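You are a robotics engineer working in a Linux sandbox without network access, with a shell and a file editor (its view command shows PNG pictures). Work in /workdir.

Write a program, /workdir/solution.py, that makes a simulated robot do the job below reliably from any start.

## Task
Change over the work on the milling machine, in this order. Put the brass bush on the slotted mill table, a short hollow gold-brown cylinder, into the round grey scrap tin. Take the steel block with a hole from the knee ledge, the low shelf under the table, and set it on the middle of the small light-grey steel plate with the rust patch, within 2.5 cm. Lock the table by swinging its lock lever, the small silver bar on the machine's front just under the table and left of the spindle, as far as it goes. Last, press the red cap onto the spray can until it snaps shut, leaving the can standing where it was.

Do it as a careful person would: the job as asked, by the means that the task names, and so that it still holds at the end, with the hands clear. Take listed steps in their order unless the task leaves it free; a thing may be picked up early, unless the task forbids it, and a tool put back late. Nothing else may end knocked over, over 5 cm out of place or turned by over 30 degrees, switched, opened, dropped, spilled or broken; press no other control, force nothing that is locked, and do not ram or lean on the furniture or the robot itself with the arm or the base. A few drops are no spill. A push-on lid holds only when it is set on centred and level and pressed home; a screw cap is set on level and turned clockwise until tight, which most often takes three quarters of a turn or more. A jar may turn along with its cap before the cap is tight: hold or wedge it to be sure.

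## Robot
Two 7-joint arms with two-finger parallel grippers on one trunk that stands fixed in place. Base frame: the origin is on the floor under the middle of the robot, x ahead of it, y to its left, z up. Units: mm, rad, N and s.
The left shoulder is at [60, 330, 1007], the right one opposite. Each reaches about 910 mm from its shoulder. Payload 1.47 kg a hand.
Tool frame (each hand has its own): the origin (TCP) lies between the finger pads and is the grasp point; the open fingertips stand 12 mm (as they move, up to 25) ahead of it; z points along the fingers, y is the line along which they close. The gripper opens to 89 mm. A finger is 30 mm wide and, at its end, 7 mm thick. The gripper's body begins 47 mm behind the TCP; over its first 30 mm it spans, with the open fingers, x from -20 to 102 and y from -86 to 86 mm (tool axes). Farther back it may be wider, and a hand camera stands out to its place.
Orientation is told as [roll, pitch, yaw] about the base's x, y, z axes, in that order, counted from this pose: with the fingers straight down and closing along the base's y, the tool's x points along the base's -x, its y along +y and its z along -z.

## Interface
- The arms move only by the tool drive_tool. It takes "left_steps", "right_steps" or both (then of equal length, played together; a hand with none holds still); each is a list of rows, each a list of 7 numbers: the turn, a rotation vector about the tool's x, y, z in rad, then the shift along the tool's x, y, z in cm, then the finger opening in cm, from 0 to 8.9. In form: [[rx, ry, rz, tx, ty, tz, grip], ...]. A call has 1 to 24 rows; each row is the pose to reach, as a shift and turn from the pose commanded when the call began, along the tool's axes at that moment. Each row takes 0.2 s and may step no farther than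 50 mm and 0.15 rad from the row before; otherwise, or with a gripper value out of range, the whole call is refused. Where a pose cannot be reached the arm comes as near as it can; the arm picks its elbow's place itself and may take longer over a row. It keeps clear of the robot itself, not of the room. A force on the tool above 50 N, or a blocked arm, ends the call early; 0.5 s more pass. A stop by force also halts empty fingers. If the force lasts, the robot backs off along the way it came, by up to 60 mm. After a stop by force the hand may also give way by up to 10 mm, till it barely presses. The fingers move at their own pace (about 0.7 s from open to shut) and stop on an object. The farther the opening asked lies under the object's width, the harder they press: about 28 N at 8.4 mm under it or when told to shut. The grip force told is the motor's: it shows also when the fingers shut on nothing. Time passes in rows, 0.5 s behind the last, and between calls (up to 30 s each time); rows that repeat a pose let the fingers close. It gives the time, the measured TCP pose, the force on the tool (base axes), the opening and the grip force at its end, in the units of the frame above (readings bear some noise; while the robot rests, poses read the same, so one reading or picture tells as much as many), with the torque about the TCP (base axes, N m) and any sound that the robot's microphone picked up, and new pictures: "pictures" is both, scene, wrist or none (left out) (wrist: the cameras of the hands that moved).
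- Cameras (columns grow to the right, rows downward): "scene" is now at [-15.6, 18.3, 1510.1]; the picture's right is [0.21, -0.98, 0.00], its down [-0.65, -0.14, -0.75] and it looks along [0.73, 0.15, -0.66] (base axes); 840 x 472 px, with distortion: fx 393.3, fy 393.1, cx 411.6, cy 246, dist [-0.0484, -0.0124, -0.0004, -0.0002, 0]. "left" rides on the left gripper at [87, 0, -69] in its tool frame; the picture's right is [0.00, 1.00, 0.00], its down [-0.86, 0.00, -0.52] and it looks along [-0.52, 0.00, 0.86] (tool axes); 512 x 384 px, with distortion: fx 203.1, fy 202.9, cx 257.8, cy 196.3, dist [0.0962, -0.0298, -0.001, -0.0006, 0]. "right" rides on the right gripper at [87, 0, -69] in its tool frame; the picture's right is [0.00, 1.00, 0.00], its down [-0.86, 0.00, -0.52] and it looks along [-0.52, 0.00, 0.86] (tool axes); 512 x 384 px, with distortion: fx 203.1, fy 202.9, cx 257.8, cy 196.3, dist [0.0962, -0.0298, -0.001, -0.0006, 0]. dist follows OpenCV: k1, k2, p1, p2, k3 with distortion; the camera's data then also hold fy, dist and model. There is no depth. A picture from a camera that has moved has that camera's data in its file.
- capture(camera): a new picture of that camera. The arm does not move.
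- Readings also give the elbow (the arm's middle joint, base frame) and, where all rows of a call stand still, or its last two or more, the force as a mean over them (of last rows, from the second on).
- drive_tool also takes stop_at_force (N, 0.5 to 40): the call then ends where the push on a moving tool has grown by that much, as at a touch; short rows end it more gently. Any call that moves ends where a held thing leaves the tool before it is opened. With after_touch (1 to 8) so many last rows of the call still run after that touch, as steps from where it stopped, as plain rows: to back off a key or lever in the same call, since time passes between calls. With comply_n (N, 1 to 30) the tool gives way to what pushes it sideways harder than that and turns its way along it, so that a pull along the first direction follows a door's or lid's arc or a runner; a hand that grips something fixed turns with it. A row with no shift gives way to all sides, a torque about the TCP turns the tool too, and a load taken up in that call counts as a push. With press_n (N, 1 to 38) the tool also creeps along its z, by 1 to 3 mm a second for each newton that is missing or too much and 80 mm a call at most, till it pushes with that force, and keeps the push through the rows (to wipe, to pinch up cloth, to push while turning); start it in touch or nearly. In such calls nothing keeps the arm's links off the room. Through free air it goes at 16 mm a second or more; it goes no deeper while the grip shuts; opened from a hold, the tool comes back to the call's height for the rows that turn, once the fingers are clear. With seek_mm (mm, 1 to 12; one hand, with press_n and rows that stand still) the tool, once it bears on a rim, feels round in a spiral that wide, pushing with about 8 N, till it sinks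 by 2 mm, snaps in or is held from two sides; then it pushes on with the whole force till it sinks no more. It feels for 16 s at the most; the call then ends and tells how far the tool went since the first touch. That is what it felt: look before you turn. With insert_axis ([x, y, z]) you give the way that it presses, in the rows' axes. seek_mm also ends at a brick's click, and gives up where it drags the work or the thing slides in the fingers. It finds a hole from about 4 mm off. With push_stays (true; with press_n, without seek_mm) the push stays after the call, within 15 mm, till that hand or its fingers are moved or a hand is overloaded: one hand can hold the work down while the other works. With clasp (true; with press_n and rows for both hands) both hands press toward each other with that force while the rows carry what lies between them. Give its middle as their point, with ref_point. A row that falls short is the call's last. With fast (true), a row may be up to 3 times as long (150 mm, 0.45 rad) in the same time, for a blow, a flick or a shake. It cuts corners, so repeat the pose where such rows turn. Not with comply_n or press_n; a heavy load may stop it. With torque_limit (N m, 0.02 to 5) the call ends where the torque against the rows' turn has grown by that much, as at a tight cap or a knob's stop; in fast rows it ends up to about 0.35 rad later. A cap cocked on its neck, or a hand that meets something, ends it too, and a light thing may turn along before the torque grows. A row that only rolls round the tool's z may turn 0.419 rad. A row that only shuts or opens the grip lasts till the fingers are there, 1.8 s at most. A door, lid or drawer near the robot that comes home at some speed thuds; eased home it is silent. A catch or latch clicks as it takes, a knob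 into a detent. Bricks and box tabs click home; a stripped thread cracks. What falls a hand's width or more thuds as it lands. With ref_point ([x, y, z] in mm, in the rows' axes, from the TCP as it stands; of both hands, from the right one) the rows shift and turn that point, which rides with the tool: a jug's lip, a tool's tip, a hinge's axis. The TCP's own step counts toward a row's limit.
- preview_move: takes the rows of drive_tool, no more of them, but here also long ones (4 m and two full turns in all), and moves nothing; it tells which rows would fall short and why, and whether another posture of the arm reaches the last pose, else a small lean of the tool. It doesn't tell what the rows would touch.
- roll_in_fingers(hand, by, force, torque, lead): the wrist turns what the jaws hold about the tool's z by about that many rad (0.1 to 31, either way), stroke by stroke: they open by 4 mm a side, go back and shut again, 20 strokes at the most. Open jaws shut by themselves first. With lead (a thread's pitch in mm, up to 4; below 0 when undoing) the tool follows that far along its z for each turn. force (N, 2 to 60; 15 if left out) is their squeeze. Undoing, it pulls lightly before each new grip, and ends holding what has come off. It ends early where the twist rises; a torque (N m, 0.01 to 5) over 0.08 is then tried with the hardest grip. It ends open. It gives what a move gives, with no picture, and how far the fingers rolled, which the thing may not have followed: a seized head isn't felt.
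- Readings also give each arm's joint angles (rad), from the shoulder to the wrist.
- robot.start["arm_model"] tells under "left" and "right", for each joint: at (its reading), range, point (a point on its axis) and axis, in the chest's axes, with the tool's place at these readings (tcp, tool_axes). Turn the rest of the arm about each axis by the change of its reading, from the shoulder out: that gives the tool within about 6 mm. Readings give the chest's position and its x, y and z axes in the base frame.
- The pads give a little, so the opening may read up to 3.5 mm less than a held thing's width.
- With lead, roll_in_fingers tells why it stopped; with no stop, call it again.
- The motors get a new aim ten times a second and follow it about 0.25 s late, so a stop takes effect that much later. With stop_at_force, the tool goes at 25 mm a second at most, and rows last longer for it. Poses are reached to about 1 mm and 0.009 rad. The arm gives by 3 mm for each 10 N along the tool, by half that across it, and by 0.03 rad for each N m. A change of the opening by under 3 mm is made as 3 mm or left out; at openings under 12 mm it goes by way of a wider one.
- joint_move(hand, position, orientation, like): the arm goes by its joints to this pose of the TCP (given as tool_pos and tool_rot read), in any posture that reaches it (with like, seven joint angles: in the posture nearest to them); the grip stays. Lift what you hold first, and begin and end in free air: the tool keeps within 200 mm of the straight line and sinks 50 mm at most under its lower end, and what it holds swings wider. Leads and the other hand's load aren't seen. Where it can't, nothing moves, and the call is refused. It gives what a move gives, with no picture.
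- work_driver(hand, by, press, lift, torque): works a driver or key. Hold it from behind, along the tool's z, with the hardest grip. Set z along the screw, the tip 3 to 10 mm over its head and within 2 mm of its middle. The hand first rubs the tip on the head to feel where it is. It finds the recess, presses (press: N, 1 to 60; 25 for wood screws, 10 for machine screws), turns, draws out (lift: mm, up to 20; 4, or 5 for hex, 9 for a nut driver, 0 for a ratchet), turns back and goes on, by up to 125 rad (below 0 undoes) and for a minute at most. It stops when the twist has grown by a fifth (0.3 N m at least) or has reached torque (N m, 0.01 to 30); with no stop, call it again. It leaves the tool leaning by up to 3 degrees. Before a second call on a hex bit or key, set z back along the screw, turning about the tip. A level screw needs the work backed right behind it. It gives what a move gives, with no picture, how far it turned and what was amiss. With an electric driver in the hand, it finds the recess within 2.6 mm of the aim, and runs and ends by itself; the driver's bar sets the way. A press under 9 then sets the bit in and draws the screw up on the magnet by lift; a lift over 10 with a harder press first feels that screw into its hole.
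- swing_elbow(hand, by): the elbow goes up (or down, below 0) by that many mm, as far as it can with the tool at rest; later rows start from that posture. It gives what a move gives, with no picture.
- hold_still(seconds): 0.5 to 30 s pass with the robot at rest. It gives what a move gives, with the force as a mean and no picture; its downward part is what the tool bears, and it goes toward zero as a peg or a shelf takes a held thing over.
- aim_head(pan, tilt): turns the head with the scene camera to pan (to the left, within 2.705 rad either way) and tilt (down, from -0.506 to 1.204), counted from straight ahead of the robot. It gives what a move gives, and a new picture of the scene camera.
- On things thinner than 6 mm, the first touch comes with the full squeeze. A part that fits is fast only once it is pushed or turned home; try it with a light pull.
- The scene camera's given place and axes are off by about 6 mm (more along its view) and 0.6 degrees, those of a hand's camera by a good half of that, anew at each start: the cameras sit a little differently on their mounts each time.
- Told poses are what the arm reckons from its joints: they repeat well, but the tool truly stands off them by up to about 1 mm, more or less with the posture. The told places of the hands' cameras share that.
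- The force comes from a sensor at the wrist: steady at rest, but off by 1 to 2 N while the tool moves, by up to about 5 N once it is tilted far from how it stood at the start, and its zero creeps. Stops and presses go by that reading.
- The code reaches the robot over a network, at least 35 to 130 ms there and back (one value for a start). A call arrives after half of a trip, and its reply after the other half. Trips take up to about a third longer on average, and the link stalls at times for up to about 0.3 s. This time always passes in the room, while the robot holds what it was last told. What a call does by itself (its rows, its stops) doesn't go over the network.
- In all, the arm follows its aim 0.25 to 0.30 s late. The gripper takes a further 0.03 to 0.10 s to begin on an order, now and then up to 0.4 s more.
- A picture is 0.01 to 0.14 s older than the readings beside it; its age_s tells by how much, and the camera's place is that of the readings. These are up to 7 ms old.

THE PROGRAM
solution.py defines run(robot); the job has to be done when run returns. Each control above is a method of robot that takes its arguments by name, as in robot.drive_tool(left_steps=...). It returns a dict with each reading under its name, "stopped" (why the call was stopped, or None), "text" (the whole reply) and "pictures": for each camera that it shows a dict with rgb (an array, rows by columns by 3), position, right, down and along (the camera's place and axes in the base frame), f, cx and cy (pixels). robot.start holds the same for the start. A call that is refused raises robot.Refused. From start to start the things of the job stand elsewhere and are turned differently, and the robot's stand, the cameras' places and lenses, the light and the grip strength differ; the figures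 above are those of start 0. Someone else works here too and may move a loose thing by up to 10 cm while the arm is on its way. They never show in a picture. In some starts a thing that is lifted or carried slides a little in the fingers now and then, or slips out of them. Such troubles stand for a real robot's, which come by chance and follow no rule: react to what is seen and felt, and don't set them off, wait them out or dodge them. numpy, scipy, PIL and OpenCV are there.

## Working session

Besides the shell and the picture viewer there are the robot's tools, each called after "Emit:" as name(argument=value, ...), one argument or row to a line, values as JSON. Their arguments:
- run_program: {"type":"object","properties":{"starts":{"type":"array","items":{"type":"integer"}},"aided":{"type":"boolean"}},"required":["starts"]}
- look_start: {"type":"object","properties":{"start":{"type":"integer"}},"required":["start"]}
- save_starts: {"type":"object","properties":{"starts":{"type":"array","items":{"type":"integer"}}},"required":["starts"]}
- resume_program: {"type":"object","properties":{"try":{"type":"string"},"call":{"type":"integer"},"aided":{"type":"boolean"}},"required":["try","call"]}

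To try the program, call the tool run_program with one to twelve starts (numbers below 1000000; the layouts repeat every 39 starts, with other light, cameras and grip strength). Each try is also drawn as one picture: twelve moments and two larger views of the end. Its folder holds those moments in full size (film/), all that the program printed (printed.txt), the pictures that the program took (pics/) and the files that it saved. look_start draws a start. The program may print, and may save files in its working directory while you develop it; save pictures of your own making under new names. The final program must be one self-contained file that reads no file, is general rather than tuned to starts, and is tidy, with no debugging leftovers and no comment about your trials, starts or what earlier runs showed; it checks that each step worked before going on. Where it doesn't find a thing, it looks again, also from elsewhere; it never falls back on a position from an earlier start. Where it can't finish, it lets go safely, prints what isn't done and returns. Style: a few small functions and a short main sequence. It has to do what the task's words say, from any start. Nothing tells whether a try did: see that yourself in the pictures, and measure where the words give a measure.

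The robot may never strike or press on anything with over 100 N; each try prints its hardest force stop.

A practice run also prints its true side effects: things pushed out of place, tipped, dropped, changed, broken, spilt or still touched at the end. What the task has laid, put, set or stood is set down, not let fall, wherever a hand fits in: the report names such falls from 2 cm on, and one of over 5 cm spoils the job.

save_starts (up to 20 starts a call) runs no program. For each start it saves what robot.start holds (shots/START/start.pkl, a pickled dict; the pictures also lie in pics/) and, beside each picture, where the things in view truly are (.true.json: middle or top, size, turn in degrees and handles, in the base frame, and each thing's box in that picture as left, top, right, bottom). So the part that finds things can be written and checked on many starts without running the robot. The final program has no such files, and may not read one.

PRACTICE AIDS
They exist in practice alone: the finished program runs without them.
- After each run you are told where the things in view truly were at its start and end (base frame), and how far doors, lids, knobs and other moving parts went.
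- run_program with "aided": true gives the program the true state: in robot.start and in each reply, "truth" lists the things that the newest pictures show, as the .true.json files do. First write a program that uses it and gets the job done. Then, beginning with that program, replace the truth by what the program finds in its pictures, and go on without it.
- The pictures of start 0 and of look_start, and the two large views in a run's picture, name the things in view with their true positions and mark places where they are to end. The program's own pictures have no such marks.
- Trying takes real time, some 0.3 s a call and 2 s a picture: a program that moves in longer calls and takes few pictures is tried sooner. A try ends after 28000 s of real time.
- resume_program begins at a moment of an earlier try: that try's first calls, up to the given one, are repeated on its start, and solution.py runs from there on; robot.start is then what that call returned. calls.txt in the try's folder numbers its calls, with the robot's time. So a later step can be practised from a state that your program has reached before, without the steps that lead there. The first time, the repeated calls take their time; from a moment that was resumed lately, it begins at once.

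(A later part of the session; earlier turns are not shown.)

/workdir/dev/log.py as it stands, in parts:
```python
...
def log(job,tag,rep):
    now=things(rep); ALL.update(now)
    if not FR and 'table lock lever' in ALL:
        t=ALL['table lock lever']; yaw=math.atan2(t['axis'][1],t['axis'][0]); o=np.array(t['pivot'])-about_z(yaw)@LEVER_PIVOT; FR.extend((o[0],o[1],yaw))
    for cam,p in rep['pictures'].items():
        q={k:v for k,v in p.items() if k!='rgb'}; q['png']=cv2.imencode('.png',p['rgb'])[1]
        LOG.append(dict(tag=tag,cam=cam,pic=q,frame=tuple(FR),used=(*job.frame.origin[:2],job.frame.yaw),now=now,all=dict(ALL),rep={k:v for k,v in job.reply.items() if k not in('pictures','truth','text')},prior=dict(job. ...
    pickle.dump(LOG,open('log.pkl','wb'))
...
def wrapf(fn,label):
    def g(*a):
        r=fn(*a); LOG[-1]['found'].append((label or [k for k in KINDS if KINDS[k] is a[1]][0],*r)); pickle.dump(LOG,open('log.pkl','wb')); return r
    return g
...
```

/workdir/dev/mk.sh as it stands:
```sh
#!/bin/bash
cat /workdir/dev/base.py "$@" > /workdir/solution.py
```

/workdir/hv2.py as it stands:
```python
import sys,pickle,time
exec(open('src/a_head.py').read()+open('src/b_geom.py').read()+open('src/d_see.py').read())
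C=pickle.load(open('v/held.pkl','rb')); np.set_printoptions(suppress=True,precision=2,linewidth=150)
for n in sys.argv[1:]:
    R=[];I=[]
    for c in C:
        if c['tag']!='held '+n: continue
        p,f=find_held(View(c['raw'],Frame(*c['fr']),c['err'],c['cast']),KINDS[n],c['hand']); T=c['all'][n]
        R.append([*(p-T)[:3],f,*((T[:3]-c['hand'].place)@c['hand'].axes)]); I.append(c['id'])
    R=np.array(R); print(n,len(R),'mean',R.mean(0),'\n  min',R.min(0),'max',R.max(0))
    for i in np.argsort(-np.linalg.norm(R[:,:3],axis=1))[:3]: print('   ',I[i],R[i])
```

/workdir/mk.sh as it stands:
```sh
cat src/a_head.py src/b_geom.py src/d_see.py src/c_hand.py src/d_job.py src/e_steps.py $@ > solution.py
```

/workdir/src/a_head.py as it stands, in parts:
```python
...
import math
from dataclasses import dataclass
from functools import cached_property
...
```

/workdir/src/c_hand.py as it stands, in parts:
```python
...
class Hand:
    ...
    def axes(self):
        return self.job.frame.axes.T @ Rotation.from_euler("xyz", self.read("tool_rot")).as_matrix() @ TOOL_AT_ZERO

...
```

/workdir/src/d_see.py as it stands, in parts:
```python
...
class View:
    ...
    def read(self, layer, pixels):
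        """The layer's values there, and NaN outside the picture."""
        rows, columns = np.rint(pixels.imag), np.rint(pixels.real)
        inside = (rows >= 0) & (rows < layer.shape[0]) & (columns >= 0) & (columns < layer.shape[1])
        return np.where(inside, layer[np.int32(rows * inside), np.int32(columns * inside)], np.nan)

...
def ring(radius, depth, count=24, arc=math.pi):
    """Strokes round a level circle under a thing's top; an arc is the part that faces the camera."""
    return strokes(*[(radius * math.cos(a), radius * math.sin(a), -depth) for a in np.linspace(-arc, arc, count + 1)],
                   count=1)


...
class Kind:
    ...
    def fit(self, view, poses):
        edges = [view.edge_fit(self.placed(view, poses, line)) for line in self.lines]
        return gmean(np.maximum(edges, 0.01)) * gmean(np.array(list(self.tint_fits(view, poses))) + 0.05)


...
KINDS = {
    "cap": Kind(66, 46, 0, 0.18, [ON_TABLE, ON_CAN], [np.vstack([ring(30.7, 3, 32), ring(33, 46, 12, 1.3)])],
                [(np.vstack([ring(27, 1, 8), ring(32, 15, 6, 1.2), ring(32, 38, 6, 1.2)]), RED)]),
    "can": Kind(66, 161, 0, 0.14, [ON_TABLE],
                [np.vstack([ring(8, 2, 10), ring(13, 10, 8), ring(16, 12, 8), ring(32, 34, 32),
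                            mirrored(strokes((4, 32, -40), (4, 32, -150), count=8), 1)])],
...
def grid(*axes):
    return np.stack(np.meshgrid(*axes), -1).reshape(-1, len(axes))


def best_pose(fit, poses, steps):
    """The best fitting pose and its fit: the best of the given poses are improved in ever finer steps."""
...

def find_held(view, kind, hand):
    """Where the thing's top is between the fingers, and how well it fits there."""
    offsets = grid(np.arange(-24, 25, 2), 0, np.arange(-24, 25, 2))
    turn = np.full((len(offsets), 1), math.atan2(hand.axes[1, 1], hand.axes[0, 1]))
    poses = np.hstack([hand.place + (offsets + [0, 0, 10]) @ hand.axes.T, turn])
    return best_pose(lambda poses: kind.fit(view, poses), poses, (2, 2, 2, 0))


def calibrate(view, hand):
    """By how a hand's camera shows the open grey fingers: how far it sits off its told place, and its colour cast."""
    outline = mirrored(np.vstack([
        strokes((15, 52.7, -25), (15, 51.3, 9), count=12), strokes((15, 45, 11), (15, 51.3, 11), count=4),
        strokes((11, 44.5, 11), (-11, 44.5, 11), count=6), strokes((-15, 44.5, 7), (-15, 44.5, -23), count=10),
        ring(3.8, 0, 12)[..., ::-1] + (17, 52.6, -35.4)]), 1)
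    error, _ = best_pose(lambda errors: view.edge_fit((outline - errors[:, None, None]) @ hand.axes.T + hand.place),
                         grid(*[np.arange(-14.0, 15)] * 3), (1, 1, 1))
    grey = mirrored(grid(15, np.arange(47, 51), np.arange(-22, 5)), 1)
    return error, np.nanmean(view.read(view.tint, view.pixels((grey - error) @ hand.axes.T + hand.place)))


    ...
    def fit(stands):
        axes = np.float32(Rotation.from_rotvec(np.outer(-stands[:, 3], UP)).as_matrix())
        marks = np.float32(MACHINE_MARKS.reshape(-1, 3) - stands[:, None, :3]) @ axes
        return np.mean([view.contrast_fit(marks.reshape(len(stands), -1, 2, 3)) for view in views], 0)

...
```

View /workdir/v/a.png

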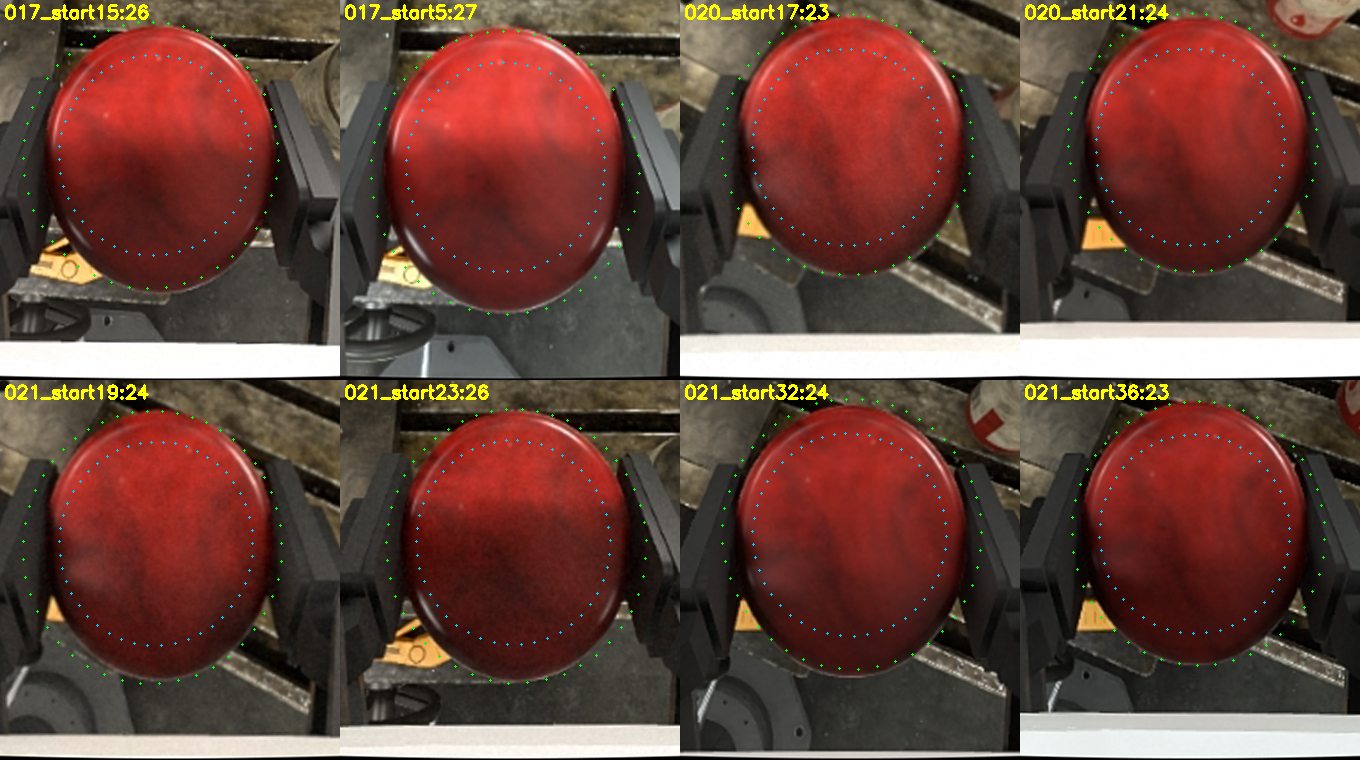

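```bash
cd /workdir && python - <<'E'
def sub(path,old,new,count=1):
    s=open(path).read(); assert old in s,(path,old[:60]); open(path,'w').write(s.replace(old,new,count))
D='src/d_see.py'
s=open(D).read(); i=s.index('def find_held'); j=s.index('def calibrate')
s=s[:i]+'''def find_held(view, kind, hand):
    """Where the top of the thing is between the fingers, which may squash it, and how well it fits there."""
    squash = [1, min(1, hand.read("gripper_width") / kind.width), 1]
    kind = replace(kind, period=math.pi, lines=[line * squash for line in kind.lines])
    places = hand.place + grid(np.arange(-24, 25, 2), 0, np.arange(-14, 35, 2)) @ hand.axes.T
    poses = np.insert(places, 3, math.atan2(hand.axes[0, 1], -hand.axes[1, 1]), axis=1)
    return best_pose(lambda poses: kind.fit(view, poses), poses, (2, 2, 2, 0))


'''+s[j:]
s=s.replace('ring(30.7, 3, 32)','ring(31, 3, 32)')
open(D,'w').write(s)
sub('src/a_head.py','from dataclasses import dataclass','from dataclasses import dataclass, replace')
sub('dev/log.py','[k for k in KINDS if KINDS[k] is a[1]][0]','[k for k in KINDS if KINDS[k] is a[1]][0]')
sub('hv2.py',"        p,f=find_held","        c['hand'].read=lambda w:c['rep'][c['cam']+'_'+w]\n        p,f=find_held")
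E
export OMP_NUM_THREADS=1; python hv2.py cap bush block
```

```text
cap 58 mean [-0.23 -0.04 -2.29  0.4  11.67 -0.08 -1.41] 
  min [-3.3  -2.35 -7.1   0.31  9.21 -1.67 -3.41] max [ 2.61  2.64  2.45  0.44 13.7   1.82  1.52]
    010_start1:21 [-0.98 -1.37 -7.1   0.39 12.39  0.04 -2.34]
    010_start2:21 [-0.88  2.64 -6.5   0.41 12.28  1.53 -3.09]
    010_start2:23 [-0.34  2.5  -5.82  0.39 11.8   1.82 -3.08]
bush 73 mean [-0.32  0.09  0.28  0.69  2.46  0.15  2.95] 
  min [-2.23 -2.61 -2.17  0.58  0.79 -1.72  1.42] max [1.93 2.82 1.89 0.77 5.2  2.04 4.83]
    021_start32:10 [-1.02  2.52 -2.17  0.62  2.4   0.73  4.79]
    021_start26:8 [-2.23 -2.46  0.46  0.74  4.25 -1.35  3.22]
    010_start20:7 [-1.47  2.48  1.02  0.69  3.98  1.6   3.88]
block 66 mean [-0.18 -0.32 -0.11  0.65  6.31 -0.01  6.61] 
  min [-6.57 -2.22 -3.18  0.5  -4.36 -1.16  2.38] max [ 2.74  1.88  4.42  0.73 12.27  1.76 15.07]
    017_start5:20 [-6.57  0.12  4.42  0.5  -4.36 -0.33 14.24]
    017_start5:18 [-4.58  0.7  -0.09  0.52 -3.83 -0.38 15.07]
    017_start14:14 [ 1.54  0.5  -3.18  0.69  8.76  0.27  8.25]
```

```bash
cd /workdir && sh mk.sh dev/log.py && python -c "import ast;ast.parse(open('solution.py').read())"
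```

```text
(no output)
```

Emit:
run_program(
  starts=[102,103,105,106,107,108,109,111,112,115,116,118],
)

```text
start 102: the program ran to its end; ended at 226 s after 142 calls; force stops 0; side effects: none; picture: runs/023_start102/film.png
truly, at the start (base frame, mm): blind bush middle [601.0, 256.0, 978.0], turned -90.0 degrees; scrap tin middle [621.0, 387.0, 970.0], turned -99.0 degrees; half-chamfered steel block middle [492.0, 215.0, 746.0], turned -76.0 degrees; steel plate middle [601.0, 256.0, 948.0], turned -90.0 degrees; table lock lever middle [570.0, 215.0, 815.0], turned to 0.0 degrees (shut 0.0, open 70.0); penetrating oil can middle [708.0, -178.0, 1021.0], turned 28.0 degrees; quill lock lever middle [693.0, -48.0, 1332.0], turned to 0.0 degrees (shut 0.0, open 80.0); lid middle [605.0, -80.0, 963.0], turned -90.0 degrees; quill middle [725.0, 80.0, 1292.0], slid to -0.0 (shut 0.0, open 60.0); spindle middle [725.0, 80.0, 1168.0], turned to 0.0 degrees (shut 0.0, open 360.0)
truly, at the end (base frame, mm): blind bush middle [620.0, 384.0, 974.0], turned -75.0 degrees; scrap tin middle [621.0, 385.0, 970.0], turned -99.0 degrees; half-chamfered steel block middle [653.0, 279.0, 974.0], turned -95.0 degrees; steel plate middle [654.0, 279.0, 948.0], turned -90.0 degrees; table lock lever middle [570.0, 222.0, 806.0], turned to 70.0 degrees (shut 0.0, open 70.0); penetrating oil can middle [707.0, -178.0, 1021.0], turned 28.0 degrees; green tray middle [50.0, -870.0, 914.0], turned -89.0 degrees; red tray middle [330.0, -870.0, 914.0], turned -91.0 degrees; plug gauge middle [-126.0, -799.0, 908.0], turned -75.0 degrees
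truly, parts that move: table lock lever turns from 0 (shut) to 70 (open) degrees: 0 at the start, 0 to 70 on the way, 70 at the end; quill lock lever turns from 0 (shut) to 80 (open) degrees: 0 at the start, 0 to 0 on the way, 0 at the end; quill slides from 0 (shut) to 60 (open) mm: -0 at the start, -0 to -0 on the way, -0 at the end; spindle turns from 0 (shut) to 360 (open) degrees: 0 at the start, 0 to 0 on the way, 0 at the end; saddle lock lever turns from 0 (shut) to 70 (open) degrees: 0 at the start, 0 to 0 on the way, 0 at the end; mill table slides from -60 (shut) to 60 (open) mm: 0 at the start, 0 to 0 on the way, 0 at the end; right table handwheel turns from 0 (shut) to 360 (open) degrees: 0 at the start, 0 to 0 on the way, 0 at the end; left table handwheel turns from 0 (shut) to 360 (open) degrees: 0 at the start, 0 to 0 on the way, 0 at the end
All done.

start 103: the program ran to its end; ended at 226 s after 144 calls; force stops 0; side effects: none; picture: runs/023_start103/film.png
truly, at the start (base frame, mm): blind bush middle [665.0, 178.0, 978.0], turned -90.0 degrees; scrap tin middle [621.0, 301.0, 970.0], turned 173.0 degrees; half-chamfered steel block middle [503.0, 177.0, 746.0], turned 12.0 degrees; steel plate middle [665.0, 178.0, 948.0], turned -90.0 degrees; table lock lever middle [570.0, 165.0, 815.0], turned to 0.0 degrees (shut 0.0, open 70.0); penetrating oil can middle [703.0, -215.0, 1021.0], turned 21.0 degrees; mains switch middle [558.0, -25.0, 1422.0], turned to 90.0 degrees (shut 0.0, open 90.0); speed dial middle [558.0, -25.0, 1475.0], turned to 0.0 degrees (shut -50.0, open 50.0); stop button middle [561.0, -55.0, 1540.0], slid to -0.0 (shut 0.0, open 5.0); start button middle [561.0, 5.0, 1540.0], slid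 to -0.0 (shut 0.0, open 5.0); quill lock lever middle [693.0, -98.0, 1332.0], turned to 0.0 degrees (shut 0.0, open 80.0); lid middle [605.0, -130.0, 963.0], turned -90.0 degrees; quill middle [725.0, 30.0, 1292.0], slid to -0.0 (shut 0.0, open 60.0); spindle middle [725.0, 30.0, 1168.0], turned to 0.0 degrees (shut 0.0, open 360.0)
truly, at the end (base frame, mm): blind bush middle [617.0, 299.0, 974.0], turned -79.0 degrees; scrap tin middle [619.0, 301.0, 970.0], turned 173.0 degrees; half-chamfered steel block middle [665.0, 177.0, 974.0], turned -14.0 degrees; steel plate middle [665.0, 178.0, 948.0], turned -90.0 degrees; table lock lever middle [570.0, 172.0, 806.0], turned to 70.0 degrees (shut 0.0, open 70.0); penetrating oil can middle [703.0, -215.0, 1021.0], turned 21.0 degrees; green tray middle [50.0, -920.0, 914.0], turned -89.0 degrees
truly, parts that move: table lock lever turns from 0 (shut) to 70 (open) degrees: 0 at the start, 0 to 70 on the way, 70 at the end; mains switch turns from 0 (shut) to 90 (open) degrees: 90 at the start, 90 to 90 on the way, 90 at the end; speed dial turns from -50 (shut) to 50 (open) degrees: 0 at the start, 0 to 0 on the way, 0 at the end; stop button slides from 0 (shut) to 5 (open) mm: -0 at the start, -0 to -0 on the way, -0 at the end; start button slides from 0 (shut) to 5 (open) mm: -0 at the start, -0 to -0 on the way, -0 at the end; quill lock lever turns from 0 (shut) to 80 (open) degrees: 0 at the start, 0 to 0 on the way, 0 at the end; quill slides from 0 (shut) to 60 (open) mm: -0 at the start, -0 to -0 on the way, -0 at the end; spindle turns from 0 (shut) to 360 (open) degrees: 0 at the start, 0 to 0 on the way, 0 at the end
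All done.

start 105: the program ran to its end; ended at 242 s after 152 calls; force stops 0; side effects: none; picture: runs/023_start105/film.png
truly, at the start (base frame, mm): blind bush middle [665.0, 180.0, 978.0], turned -90.0 degrees; scrap tin middle [685.0, 345.0, 970.0], turned -160.0 degrees; half-chamfered steel block middle [523.0, 168.0, 747.0], turned 10.0 degrees; steel plate middle [665.0, 180.0, 948.0], turned -90.0 degrees; table lock lever middle [570.0, 165.0, 815.0], turned to 0.0 degrees (shut 0.0, open 70.0); penetrating oil can middle [772.0, -205.0, 1021.0], turned 47.0 degrees; quill lock lever middle [693.0, -98.0, 1332.0], turned to 0.0 degrees (shut 0.0, open 80.0); quill middle [725.0, 30.0, 1292.0], slid to -0.0 (shut 0.0, open 60.0); spindle middle [725.0, 30.0, 1168.0], turned to 0.0 degrees (shut 0.0, open 360.0); lid middle [605.0, -130.0, 963.0], turned -90.0 degrees
truly, at the end (base frame, mm): blind bush middle [686.0, 338.0, 972.0], turned -66.0 degrees; scrap tin middle [682.0, 346.0, 970.0], turned -160.0 degrees; half-chamfered steel block middle [664.0, 180.0, 974.0], turned 41.0 degrees; steel plate middle [665.0, 180.0, 948.0], turned -90.0 degrees; table lock lever middle [570.0, 172.0, 806.0], turned to 70.0 degrees (shut 0.0, open 70.0); penetrating oil can middle [772.0, -205.0, 1021.0], turned 47.0 degrees; green tray middle [50.0, -920.0, 914.0], turned -89.0 degrees; red tray middle [330.0, -920.0, 914.0], turned -91.0 degrees; raw steel block middle [373.0, -920.0, 922.0], turned -86.0 degrees; raw steel block middle [285.0, -1000.0, 922.0], turned -92.0 degrees; raw steel block middle [373.0, -1000.0, 922.0], turned -83.0 degrees
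truly, parts that move: table lock lever turns from 0 (shut) to 70 (open) degrees: 0 at the start, 0 to 70 on the way, 70 at the end; quill lock lever turns from 0 (shut) to 80 (open) degrees: 0 at the start, 0 to 0 on the way, 0 at the end; quill slides from 0 (shut) to 60 (open) mm: -0 at the start, -0 to -0 on the way, -0 at the end; spindle turns from 0 (shut) to 360 (open) degrees: 0 at the start, 0 to 0 on the way, 0 at the end; saddle lock lever turns from 0 (shut) to 70 (open) degrees: 0 at the start, 0 to 0 on the way, 0 at the end; mill table slides from -60 (shut) to 60 (open) mm: 0 at the start, 0 to 0 on the way, 0 at the end; right table handwheel turns from 0 (shut) to 360 (open) degrees: 0 at the start, 0 to 0 on the way, 0 at the end; left table handwheel turns from 0 (shut) to 360 (open) degrees: 0 at the start, 0 to 0 on the way, 0 at the end
scrap_bush: the left hand did not get through (stopped in row 2 (left hand): the held thing left the tool; the commanded pose is now the measured one)
All done.

start 106: the program ran to its end; ended at 255 s after 152 calls; force stops 0; side effects: none; picture: runs/023_start106/film.png
truly, at the start (base frame, mm): blind bush middle [665.0, 303.0, 978.0], turned -90.0 degrees; scrap tin middle [751.0, 433.0, 970.0], turned 20.0 degrees; half-chamfered steel block middle [492.0, 215.0, 746.0], turned -76.0 degrees; steel plate middle [665.0, 303.0, 948.0], turned -90.0 degrees; table lock lever middle [570.0, 215.0, 815.0], turned to 0.0 degrees (shut 0.0, open 70.0); penetrating oil can middle [587.0, -176.0, 1021.0], turned 140.0 degrees; mains switch middle [558.0, 25.0, 1422.0], turned to 90.0 degrees (shut 0.0, open 90.0); speed dial middle [558.0, 25.0, 1475.0], turned to 0.0 degrees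 (shut -50.0, open 50.0); quill lock lever middle [693.0, -48.0, 1332.0], turned to 0.0 degrees (shut 0.0, open 80.0); lid middle [605.0, -80.0, 963.0], turned -90.0 degrees; quill middle [725.0, 80.0, 1292.0], slid to -0.0 (shut 0.0, open 60.0)
truly, at the end (base frame, mm): blind bush middle [753.0, 435.0, 974.0], turned -78.0 degrees; scrap tin middle [751.0, 434.0, 970.0], turned 21.0 degrees; half-chamfered steel block middle [665.0, 303.0, 974.0], turned -92.0 degrees; steel plate middle [665.0, 303.0, 948.0], turned -90.0 degrees; table lock lever middle [570.0, 222.0, 806.0], turned to 70.0 degrees (shut 0.0, open 70.0); penetrating oil can middle [585.0, -177.0, 1021.0], turned 140.0 degrees; raw steel block middle [373.0, -790.0, 922.0], turned -89.0 degrees; green tray middle [50.0, -870.0, 914.0], turned -89.0 degrees; red tray middle [330.0, -870.0, 914.0], turned -91.0 degrees; plug gauge middle [-126.0, -799.0, 908.0], turned -75.0 degrees
truly, parts that move: table lock lever turns from 0 (shut) to 70 (open) degrees: 0 at the start, 0 to 70 on the way, 70 at the end; mains switch turns from 0 (shut) to 90 (open) degrees: 90 at the start, 90 to 90 on the way, 90 at the end; speed dial turns from -50 (shut) to 50 (open) degrees: 0 at the start, 0 to 0 on the way, 0 at the end; quill lock lever turns from 0 (shut) to 80 (open) degrees: 0 at the start, 0 to 0 on the way, 0 at the end; quill slides from 0 (shut) to 60 (open) mm: -0 at the start, -0 to -0 on the way, -0 at the end; spindle turns from 0 (shut) to 360 (open) degrees: 0 at the start, 0 to 0 on the way, 0 at the end; saddle lock lever turns from 0 (shut) to 70 (open) degrees: 0 at the start, 0 to 0 on the way, 0 at the end; mill table slides from -60 (shut) to 60 (open) mm: 0 at the start,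 0 to 0 on the way, 0 at the end
All done.

start 107: the program ran to its end; ended at 219 s after 142 calls; force stops 0; side effects: none; picture: runs/023_start107/film.png
truly, at the start (base frame, mm): blind bush middle [665.0, 245.0, 978.0], turned -90.0 degrees; scrap tin middle [645.0, 394.0, 970.0], turned -90.0 degrees; half-chamfered steel block middle [492.0, 165.0, 746.0], turned -76.0 degrees; steel plate middle [665.0, 245.0, 948.0], turned -90.0 degrees; table lock lever middle [570.0, 165.0, 815.0], turned to 0.0 degrees (shut 0.0, open 70.0); penetrating oil can middle [744.0, -265.0, 1021.0], turned -57.0 degrees; mains switch middle [558.0, -25.0, 1422.0], turned to 90.0 degrees (shut 0.0, open 90.0); quill lock lever middle [693.0, -98.0, 1332.0], turned to 0.0 degrees (shut 0.0, open 80.0); lid middle [605.0, -130.0, 963.0], turned -90.0 degrees; quill middle [725.0, 30.0, 1292.0], slid to -0.0 (shut 0.0, open 60.0)
truly, at the end (base frame, mm): blind bush middle [644.0, 398.0, 974.0], turned -76.0 degrees; scrap tin middle [644.0, 396.0, 970.0], turned -90.0 degrees; half-chamfered steel block middle [666.0, 245.0, 974.0], turned -98.0 degrees; steel plate middle [665.0, 245.0, 948.0], turned -90.0 degrees; table lock lever middle [570.0, 172.0, 806.0], turned to 70.0 degrees (shut 0.0, open 70.0); penetrating oil can middle [743.0, -265.0, 1021.0], turned -58.0 degrees; green tray middle [50.0, -920.0, 914.0], turned -89.0 degrees
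truly, parts that move: table lock lever turns from 0 (shut) to 70 (open) degrees: 0 at the start, 0 to 70 on the way, 70 at the end; mains switch turns from 0 (shut) to 90 (open) degrees: 90 at the start, 90 to 90 on the way, 90 at the end; quill lock lever turns from 0 (shut) to 80 (open) degrees: 0 at the start, 0 to 0 on the way, 0 at the end; quill slides from 0 (shut) to 60 (open) mm: -0 at the start, -0 to -0 on the way, -0 at the end; spindle turns from 0 (shut) to 360 (open) degrees: 0 at the start, 0 to 0 on the way, 0 at the end; saddle lock lever turns from 0 (shut) to 70 (open) degrees: 0 at the start, 0 to 0 on the way, 0 at the end; mill table slides from -60 (shut) to 60 (open) mm: 0 at the start, 0 to 0 on the way, 0 at the end; right table handwheel turns from 0 (shut) to 360 (open) degrees: 0 at the start, 0 to 0 on the way, 0 at the end
All done.

start 108: the program ran to its end; ended at 122 s after 72 calls; force stops 0; side effects: none; picture: runs/023_start108/film.png
truly, at the start (base frame, mm): blind bush middle [665.0, 303.0, 978.0], turned -90.0 degrees; scrap tin middle [645.0, 452.0, 970.0], turned -90.0 degrees; half-chamfered steel block middle [492.0, 215.0, 746.0], turned -76.0 degrees; steel plate middle [665.0, 303.0, 948.0], turned -90.0 degrees; table lock lever middle [570.0, 215.0, 815.0], turned to 0.0 degrees (shut 0.0, open 70.0); penetrating oil can middle [679.0, -245.0, 1021.0], turned 29.0 degrees; lid middle [605.0, -80.0, 963.0], turned -90.0 degrees; quill lock lever middle [693.0, -48.0, 1332.0], turned to 0.0 degrees (shut 0.0, open 80.0); spindle middle [725.0, 80.0, 1168.0], turned to 0.0 degrees (shut 0.0, open 360.0); quill middle [725.0, 80.0, 1292.0], slid to -0.0 (shut 0.0, open 60.0); saddle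 lock lever middle [563.0, -122.0, 805.0], turned to 0.0 degrees (shut 0.0, open 70.0)
truly, at the end (base frame, mm): blind bush middle [670.0, 396.0, 962.0], turned 73.0 degrees; scrap tin middle [644.0, 453.0, 970.0], turned -90.0 degrees; half-chamfered steel block middle [492.0, 215.0, 746.0], turned -76.0 degrees; steel plate middle [665.0, 303.0, 948.0], turned -90.0 degrees; table lock lever middle [570.0, 215.0, 815.0], turned to 0.0 degrees (shut 0.0, open 70.0); penetrating oil can middle [679.0, -245.0, 1021.0], turned 29.0 degrees; green tray middle [50.0, -870.0, 914.0], turned -89.0 degrees; red tray middle [330.0, -870.0, 914.0], turned -91.0 degrees; plug gauge middle [-126.0, -799.0, 908.0], turned -75.0 degrees
truly, parts that move: table lock lever turns from 0 (shut) to 70 (open) degrees: 0 at the start, 0 to 0 on the way, 0 at the end; quill lock lever turns from 0 (shut) to 80 (open) degrees: 0 at the start, 0 to 0 on the way, 0 at the end; spindle turns from 0 (shut) to 360 (open) degrees: 0 at the start, 0 to 0 on the way, 0 at the end; quill slides from 0 (shut) to 60 (open) mm: -0 at the start, -0 to -0 on the way, -0 at the end; saddle lock lever turns from 0 (shut) to 70 (open) degrees: 0 at the start, 0 to 0 on the way, 0 at the end; mill table slides from -60 (shut) to 60 (open) mm: 0 at the start, 0 to 0 on the way, 0 at the end; right table handwheel turns from 0 (shut) to 360 (open) degrees: 0 at the start, 0 to 0 on the way, 0 at the end; left table handwheel turns from 0 (shut) to 360 (open) degrees: 0 at the start, 0 to 0 on the way, 0 at the end
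scrap_bush: the left hand did not get through (stopped in row 3 (left hand): the held thing left the tool; the commanded pose is now the measured one)
scrap_bush: did not find the bush
scrap_bush: did not find the bush
scrap_bush: did not find the bush
Not done: bush into the tin; block onto the plate; lock the table; cap onto the can

start 109: the program ran to its end; ended at 235 s after 148 calls; force stops 0; side effects: none; picture: runs/023_start109/film.png
truly, at the start (base frame, mm): blind bush middle [715.0, 225.0, 978.0], turned -90.0 degrees; scrap tin middle [636.0, 436.0, 970.0], turned -8.0 degrees; half-chamfered steel block middle [542.0, 215.0, 746.0], turned -76.0 degrees; steel plate middle [715.0, 225.0, 948.0], turned -90.0 degrees; table lock lever middle [620.0, 215.0, 815.0], turned to 0.0 degrees (shut 0.0, open 70.0); penetrating oil can middle [796.0, -159.0, 1021.0], turned 160.0 degrees; mains switch middle [608.0, 25.0, 1422.0], turned to 90.0 degrees (shut 0.0, open 90.0); speed dial middle [608.0, 25.0, 1475.0], turned to 0.0 degrees (shut -50.0, open 50.0); lid middle [655.0, -80.0, 963.0], turned -90.0 degrees; quill lock lever middle [743.0, -48.0, 1332.0], turned to 0.0 degrees (shut 0.0, open 80.0); spindle middle [775.0, 80.0, 1168.0], turned to 0.0 degrees (shut 0.0, open 360.0); quill middle [775.0, 80.0, 1292.0], slid to -0.0 (shut 0.0, open 60.0)
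truly, at the end (base frame, mm): blind bush middle [637.0, 435.0, 974.0], turned -70.0 degrees; scrap tin middle [636.0, 435.0, 970.0], turned -8.0 degrees; half-chamfered steel block middle [715.0, 225.0, 974.0], turned -99.0 degrees; steel plate middle [715.0, 225.0, 948.0], turned -90.0 degrees; table lock lever middle [620.0, 222.0, 806.0], turned to 70.0 degrees (shut 0.0, open 70.0); penetrating oil can middle [795.0, -160.0, 1021.0], turned 160.0 degrees; green tray middle [100.0, -870.0, 914.0], turned -89.0 degrees; raw steel block middle [423.0, -790.0, 922.0], turned -89.0 degrees; plug gauge middle [-76.0, -799.0, 908.0], turned -75.0 degrees; red tray middle [380.0, -870.0, 914.0], turned -91.0 degrees
truly, parts that move: table lock lever turns from 0 (shut) to 70 (open) degrees: 0 at the start, 0 to 70 on the way, 70 at the end; mains switch turns from 0 (shut) to 90 (open) degrees: 90 at the start, 90 to 90 on the way, 90 at the end; speed dial turns from -50 (shut) to 50 (open) degrees: 0 at the start, 0 to 0 on the way, 0 at the end; quill lock lever turns from 0 (shut) to 80 (open) degrees: 0 at the start, 0 to 0 on the way, 0 at the end; spindle turns from 0 (shut) to 360 (open) degrees: 0 at the start, 0 to 0 on the way, 0 at the end; quill slides from 0 (shut) to 60 (open) mm: -0 at the start, -0 to -0 on the way, -0 at the end; saddle lock lever turns from 0 (shut) to 70 (open) degrees: 0 at the start, 0 to 0 on the way, 0 at the end; mill table slides from -60 (shut) to 60 (open) mm: 0 at the start, 0 to 0 on the way, 0 at the end
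All done.

start 111: the program ran to its end; ended at 241 s after 150 calls; force stops 0; side effects: none; picture: runs/023_start111/film.png
truly, at the start (base frame, mm): blind bush middle [665.0, 185.0, 978.0], turned -90.0 degrees; scrap tin middle [647.0, 348.0, 970.0], turned -98.0 degrees; half-chamfered steel block middle [535.0, 168.0, 747.0], turned -81.0 degrees; steel plate middle [665.0, 185.0, 948.0], turned -90.0 degrees; table lock lever middle [570.0, 165.0, 815.0], turned to 0.0 degrees (shut 0.0, open 70.0); penetrating oil can middle [756.0, -235.0, 1021.0], turned -154.0 degrees; mains switch middle [558.0, -25.0, 1422.0], turned to 90.0 degrees (shut 0.0, open 90.0); speed dial middle [558.0, -25.0, 1475.0], turned to 0.0 degrees (shut -50.0, open 50.0); quill lock lever middle [693.0, -98.0, 1332.0], turned to 0.0 degrees (shut 0.0, open 80.0); quill middle [725.0, 30.0, 1292.0], slid to -0.0 (shut 0.0, open 60.0); lid middle [605.0, -130.0, 963.0], turned -90.0 degrees; spindle middle [725.0, 30.0, 1168.0], turned to 0.0 degrees (shut 0.0, open 360.0)
truly, at the end (base frame, mm): blind bush middle [645.0, 345.0, 974.0], turned -75.0 degrees; scrap tin middle [647.0, 346.0, 970.0], turned -98.0 degrees; half-chamfered steel block middle [666.0, 185.0, 974.0], turned -50.0 degrees; steel plate middle [665.0, 185.0, 948.0], turned -90.0 degrees; table lock lever middle [570.0, 172.0, 806.0], turned to 70.0 degrees (shut 0.0, open 70.0); penetrating oil can middle [757.0, -235.0, 1021.0], turned -154.0 degrees; green tray middle [50.0, -920.0, 914.0], turned -89.0 degrees
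truly, parts that move: table lock lever turns from 0 (shut) to 70 (open) degrees: 0 at the start, 0 to 70 on the way, 70 at the end; mains switch turns from 0 (shut) to 90 (open) degrees: 90 at the start, 90 to 90 on the way, 90 at the end; speed dial turns from -50 (shut) to 50 (open) degrees: 0 at the start, 0 to 0 on the way, 0 at the end; quill lock lever turns from 0 (shut) to 80 (open) degrees: 0 at the start, 0 to 0 on the way, 0 at the end; quill slides from 0 (shut) to 60 (open) mm: -0 at the start, -0 to -0 on the way, -0 at the end; spindle turns from 0 (shut) to 360 (open) degrees: 0 at the start, 0 to 0 on the way, 0 at the end; saddle lock lever turns from 0 (shut) to 70 (open) degrees: 0 at the start, 0 to 0 on the way, 0 at the end; mill table slides from -60 (shut) to 60 (open) mm: 0 at the start, 0 to 0 on the way, 0 at the end
All done.

start 112: the program ran to its end; ended at 234 s after 144 calls; force stops 0; side effects: none; picture: runs/023_start112/film.png
truly, at the start (base frame, mm): blind bush middle [715.0, 172.0, 978.0], turned -90.0 degrees; scrap tin middle [798.0, 388.0, 970.0], turned -128.0 degrees; half-chamfered steel block middle [542.0, 165.0, 746.0], turned -76.0 degrees; steel plate middle [715.0, 172.0, 948.0], turned -90.0 degrees; table lock lever middle [620.0, 165.0, 815.0], turned to 0.0 degrees (shut 0.0, open 70.0); penetrating oil can middle [669.0, -277.0, 1021.0], turned -75.0 degrees
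truly, at the end (base frame, mm): blind bush middle [794.0, 392.0, 974.0], turned -74.0 degrees; scrap tin middle [796.0, 391.0, 970.0], turned -129.0 degrees; half-chamfered steel block middle [715.0, 173.0, 974.0], turned -104.0 degrees; steel plate middle [715.0, 172.0, 948.0], turned -90.0 degrees; table lock lever middle [620.0, 172.0, 806.0], turned to 70.0 degrees (shut 0.0, open 70.0); penetrating oil can middle [668.0, -277.0, 1021.0], turned -75.0 degrees; green tray middle [100.0, -920.0, 914.0], turned -89.0 degrees; plug gauge middle [-76.0, -849.0, 908.0], turned -75.0 degrees
truly, parts that move: table lock lever turns from 0 (shut) to 70 (open) degrees: 0 at the start, 0 to 70 on the way, 70 at the end; spindle turns from 0 (shut) to 360 (open) degrees: 0 at the start, 0 to 0 on the way, 0 at the end; quill slides from 0 (shut) to 60 (open) mm: -0 at the start, -0 to -0 on the way, -0 at the end; saddle lock lever turns from 0 (shut) to 70 (open) degrees: 0 at the start, 0 to 0 on the way, 0 at the end; mill table slides from -60 (shut) to 60 (open) mm: 0 at the start, 0 to 0 on the way, 0 at the end; right table handwheel turns from 0 (shut) to 360 (open) degrees: 0 at the start, 0 to 0 on the way, 0 at the end; left table handwheel turns from 0 (shut) to 360 (open) degrees: 0 at the start, 0 to 0 on the way, 0 at the end; saddle slides from -20 (shut) to 40 (open) mm: 0 at the start, 0 to 0 on the way, 0 at the end
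All done.

start 115: the program ran to its end; ended at 234 s after 142 calls; force stops 0; side effects: none; picture: runs/023_start115/film.png
truly, at the start (base frame, mm): blind bush middle [615.0, 238.0, 978.0], turned -90.0 degrees; scrap tin middle [692.0, 376.0, 970.0], turned -82.0 degrees; half-chamfered steel block middle [442.0, 165.0, 746.0], turned -76.0 degrees; steel plate middle [615.0, 238.0, 948.0], turned -90.0 degrees; table lock lever middle [520.0, 165.0, 815.0], turned to 0.0 degrees (shut 0.0, open 70.0); penetrating oil can middle [698.0, -287.0, 1021.0], turned -97.0 degrees; mains switch middle [508.0, -25.0, 1422.0], turned to 90.0 degrees (shut 0.0, open 90.0); quill lock lever middle [643.0, -98.0, 1332.0], turned to 0.0 degrees (shut 0.0, open 80.0); quill middle [675.0, 30.0, 1292.0], slid to -0.0 (shut 0.0, open 60.0); spindle middle [675.0, 30.0, 1168.0], turned to 0.0 degrees (shut 0.0, open 360.0); lid middle [555.0, -130.0, 963.0], turned -90.0 degrees
truly, at the end (base frame, mm): blind bush middle [691.0, 373.0, 974.0], turned -73.0 degrees; scrap tin middle [692.0, 375.0, 970.0], turned -82.0 degrees; half-chamfered steel block middle [614.0, 238.0, 974.0], turned -99.0 degrees; steel plate middle [615.0, 238.0, 948.0], turned -90.0 degrees; table lock lever middle [520.0, 172.0, 806.0], turned to 70.0 degrees (shut 0.0, open 70.0); penetrating oil can middle [698.0, -287.0, 1021.0], turned -97.0 degrees; red tray middle [280.0, -920.0, 914.0], turned -91.0 degrees; green tray middle [0.0, -920.0, 914.0], turned -89.0 degrees
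truly, parts that move: table lock lever turns from 0 (shut) to 70 (open) degrees: 0 at the start, 0 to 70 on the way, 70 at the end; mains switch turns from 0 (shut) to 90 (open) degrees: 90 at the start, 90 to 90 on the way, 90 at the end; quill lock lever turns from 0 (shut) to 80 (open) degrees: 0 at the start, 0 to 0 on the way, 0 at the end; quill slides from 0 (shut) to 60 (open) mm: -0 at the start, -0 to -0 on the way, -0 at the end; spindle turns from 0 (shut) to 360 (open) degrees: 0 at the start, 0 to 0 on the way, 0 at the end; saddle lock lever turns from 0 (shut) to 70 (open) degrees: 0 at the start, 0 to 0 on the way, 0 at the end; mill table slides from -60 (shut) to 60 (open) mm: 0 at the start, 0 to 0 on the way, 0 at the end; right table handwheel turns from 0 (shut) to 360 (open) degrees: 0 at the start, 0 to 0 on the way, 0 at the end
All done.

start 116: the program ran to its end; ended at 241 s after 149 calls; force stops 0; side effects: none; picture: runs/023_start116/film.png
truly, at the start (base frame, mm): blind bush middle [615.0, 251.0, 978.0], turned -90.0 degrees; scrap tin middle [663.0, 373.0, 970.0], turned -15.0 degrees; half-chamfered steel block middle [442.0, 165.0, 746.0], turned -76.0 degrees; steel plate middle [615.0, 251.0, 948.0], turned -90.0 degrees; table lock lever middle [520.0, 165.0, 815.0], turned to 0.0 degrees (shut 0.0, open 70.0); penetrating oil can middle [664.0, -153.0, 1021.0], turned -154.0 degrees; mains switch middle [508.0, -25.0, 1422.0], turned to 90.0 degrees (shut 0.0, open 90.0); quill lock lever middle [643.0, -98.0, 1332.0], turned to 0.0 degrees (shut 0.0, open 80.0); lid middle [555.0, -130.0, 963.0], turned -90.0 degrees; quill middle [675.0, 30.0, 1292.0], slid to -0.0 (shut 0.0, open 60.0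); spindle middle [675.0, 30.0, 1168.0], turned to 0.0 degrees (shut 0.0, open 360.0)
truly, at the end (base frame, mm): blind bush middle [662.0, 371.0, 974.0], turned -77.0 degrees; scrap tin middle [663.0, 372.0, 970.0], turned -15.0 degrees; half-chamfered steel block middle [613.0, 251.0, 974.0], turned -98.0 degrees; steel plate middle [615.0, 251.0, 948.0], turned -90.0 degrees; table lock lever middle [520.0, 172.0, 806.0], turned to 70.0 degrees (shut 0.0, open 70.0); penetrating oil can middle [663.0, -154.0, 1021.0], turned -154.0 degrees; red tray middle [280.0, -920.0, 914.0], turned -91.0 degrees; green tray middle [0.0, -920.0, 914.0], turned -89.0 degrees
truly, parts that move: table lock lever turns from 0 (shut) to 70 (open) degrees: 0 at the start, 0 to 70 on the way, 70 at the end; mains switch turns from 0 (shut) to 90 (open) degrees: 90 at the start, 90 to 90 on the way, 90 at the end; quill lock lever turns from 0 (shut) to 80 (open) degrees: 0 at the start, 0 to 0 on the way, 0 at the end; quill slides from 0 (shut) to 60 (open) mm: -0 at the start, -0 to -0 on the way, -0 at the end; spindle turns from 0 (shut) to 360 (open) degrees: 0 at the start, 0 to 0 on the way, 0 at the end; left table handwheel turns from 0 (shut) to 360 (open) degrees: 0 at the start, 0 to 0 on the way, 0 at the end; mill table slides from -60 (shut) to 60 (open) mm: 0 at the start, 0 to 0 on the way, 0 at the end; saddle lock lever turns from 0 (shut) to 70 (open) degrees: 0 at the start, 0 to 0 on the way, 0 at the end
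All done.

start 118: the program ran to its end; ended at 281 s after 170 calls; force stops 0; side effects: none; picture: runs/023_start118/film.png
truly, at the start (base frame, mm): blind bush middle [665.0, 233.0, 978.0], turned -90.0 degrees; scrap tin middle [589.0, 386.0, 970.0], turned -102.0 degrees; half-chamfered steel block middle [519.0, 174.0, 746.0], turned -45.0 degrees; steel plate middle [665.0, 233.0, 948.0], turned -90.0 degrees; table lock lever middle [570.0, 165.0, 815.0], turned to 0.0 degrees (shut 0.0, open 70.0); penetrating oil can middle [746.0, -201.0, 1021.0], turned 77.0 degrees; mains switch middle [558.0, -25.0, 1422.0], turned to 90.0 degrees (shut 0.0, open 90.0); quill middle [725.0, 30.0, 1292.0], slid to -0.0 (shut 0.0, open 60.0); spindle middle [725.0, 30.0, 1168.0], turned to 0.0 degrees (shut 0.0, open 360.0); lid middle [605.0, -130.0, 963.0], turned -90.0 degrees
truly, at the end (base frame, mm): blind bush middle [590.0, 387.0, 974.0], turned -67.0 degrees; scrap tin middle [589.0, 387.0, 970.0], turned -102.0 degrees; half-chamfered steel block middle [665.0, 233.0, 974.0], turned -48.0 degrees; steel plate middle [665.0, 233.0, 948.0], turned -90.0 degrees; table lock lever middle [570.0, 172.0, 806.0], turned to 70.0 degrees (shut 0.0, open 70.0); penetrating oil can middle [746.0, -201.0, 1021.0], turned 77.0 degrees; raw steel block middle [373.0, -840.0, 922.0], turned -89.0 degrees; green tray middle [50.0, -920.0, 914.0], turned -89.0 degrees; red tray middle [330.0, -920.0, 914.0], turned -91.0 degrees; raw steel block middle [373.0, -920.0, 922.0], turned -86.0 degrees
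truly, parts that move: table lock lever turns from 0 (shut) to 70 (open) degrees: 0 at the start, 0 to 70 on the way, 70 at the end; mains switch turns from 0 (shut) to 90 (open) degrees: 90 at the start, 90 to 90 on the way, 90 at the end; quill slides from 0 (shut) to 60 (open) mm: -0 at the start, -0 to -0 on the way, -0 at the end; spindle turns from 0 (shut) to 360 (open) degrees: 0 at the start, 0 to 0 on the way, 0 at the end; left table handwheel turns from 0 (shut) to 360 (open) degrees: 0 at the start, 0 to 0 on the way, 0 at the end; saddle lock lever turns from 0 (shut) to 70 (open) degrees: 0 at the start, 0 to 0 on the way, 0 at the end; mill table slides from -60 (shut) to 60 (open) mm: 0 at the start, 0 to 0 on the way, 0 at the end; right table handwheel turns from 0 (shut) to 360 (open) degrees: 0 at the start, 0 to 0 on the way, 0 at the end
scrap_bush: the fingers shut to 0 mm, not on the bush
All done.
```

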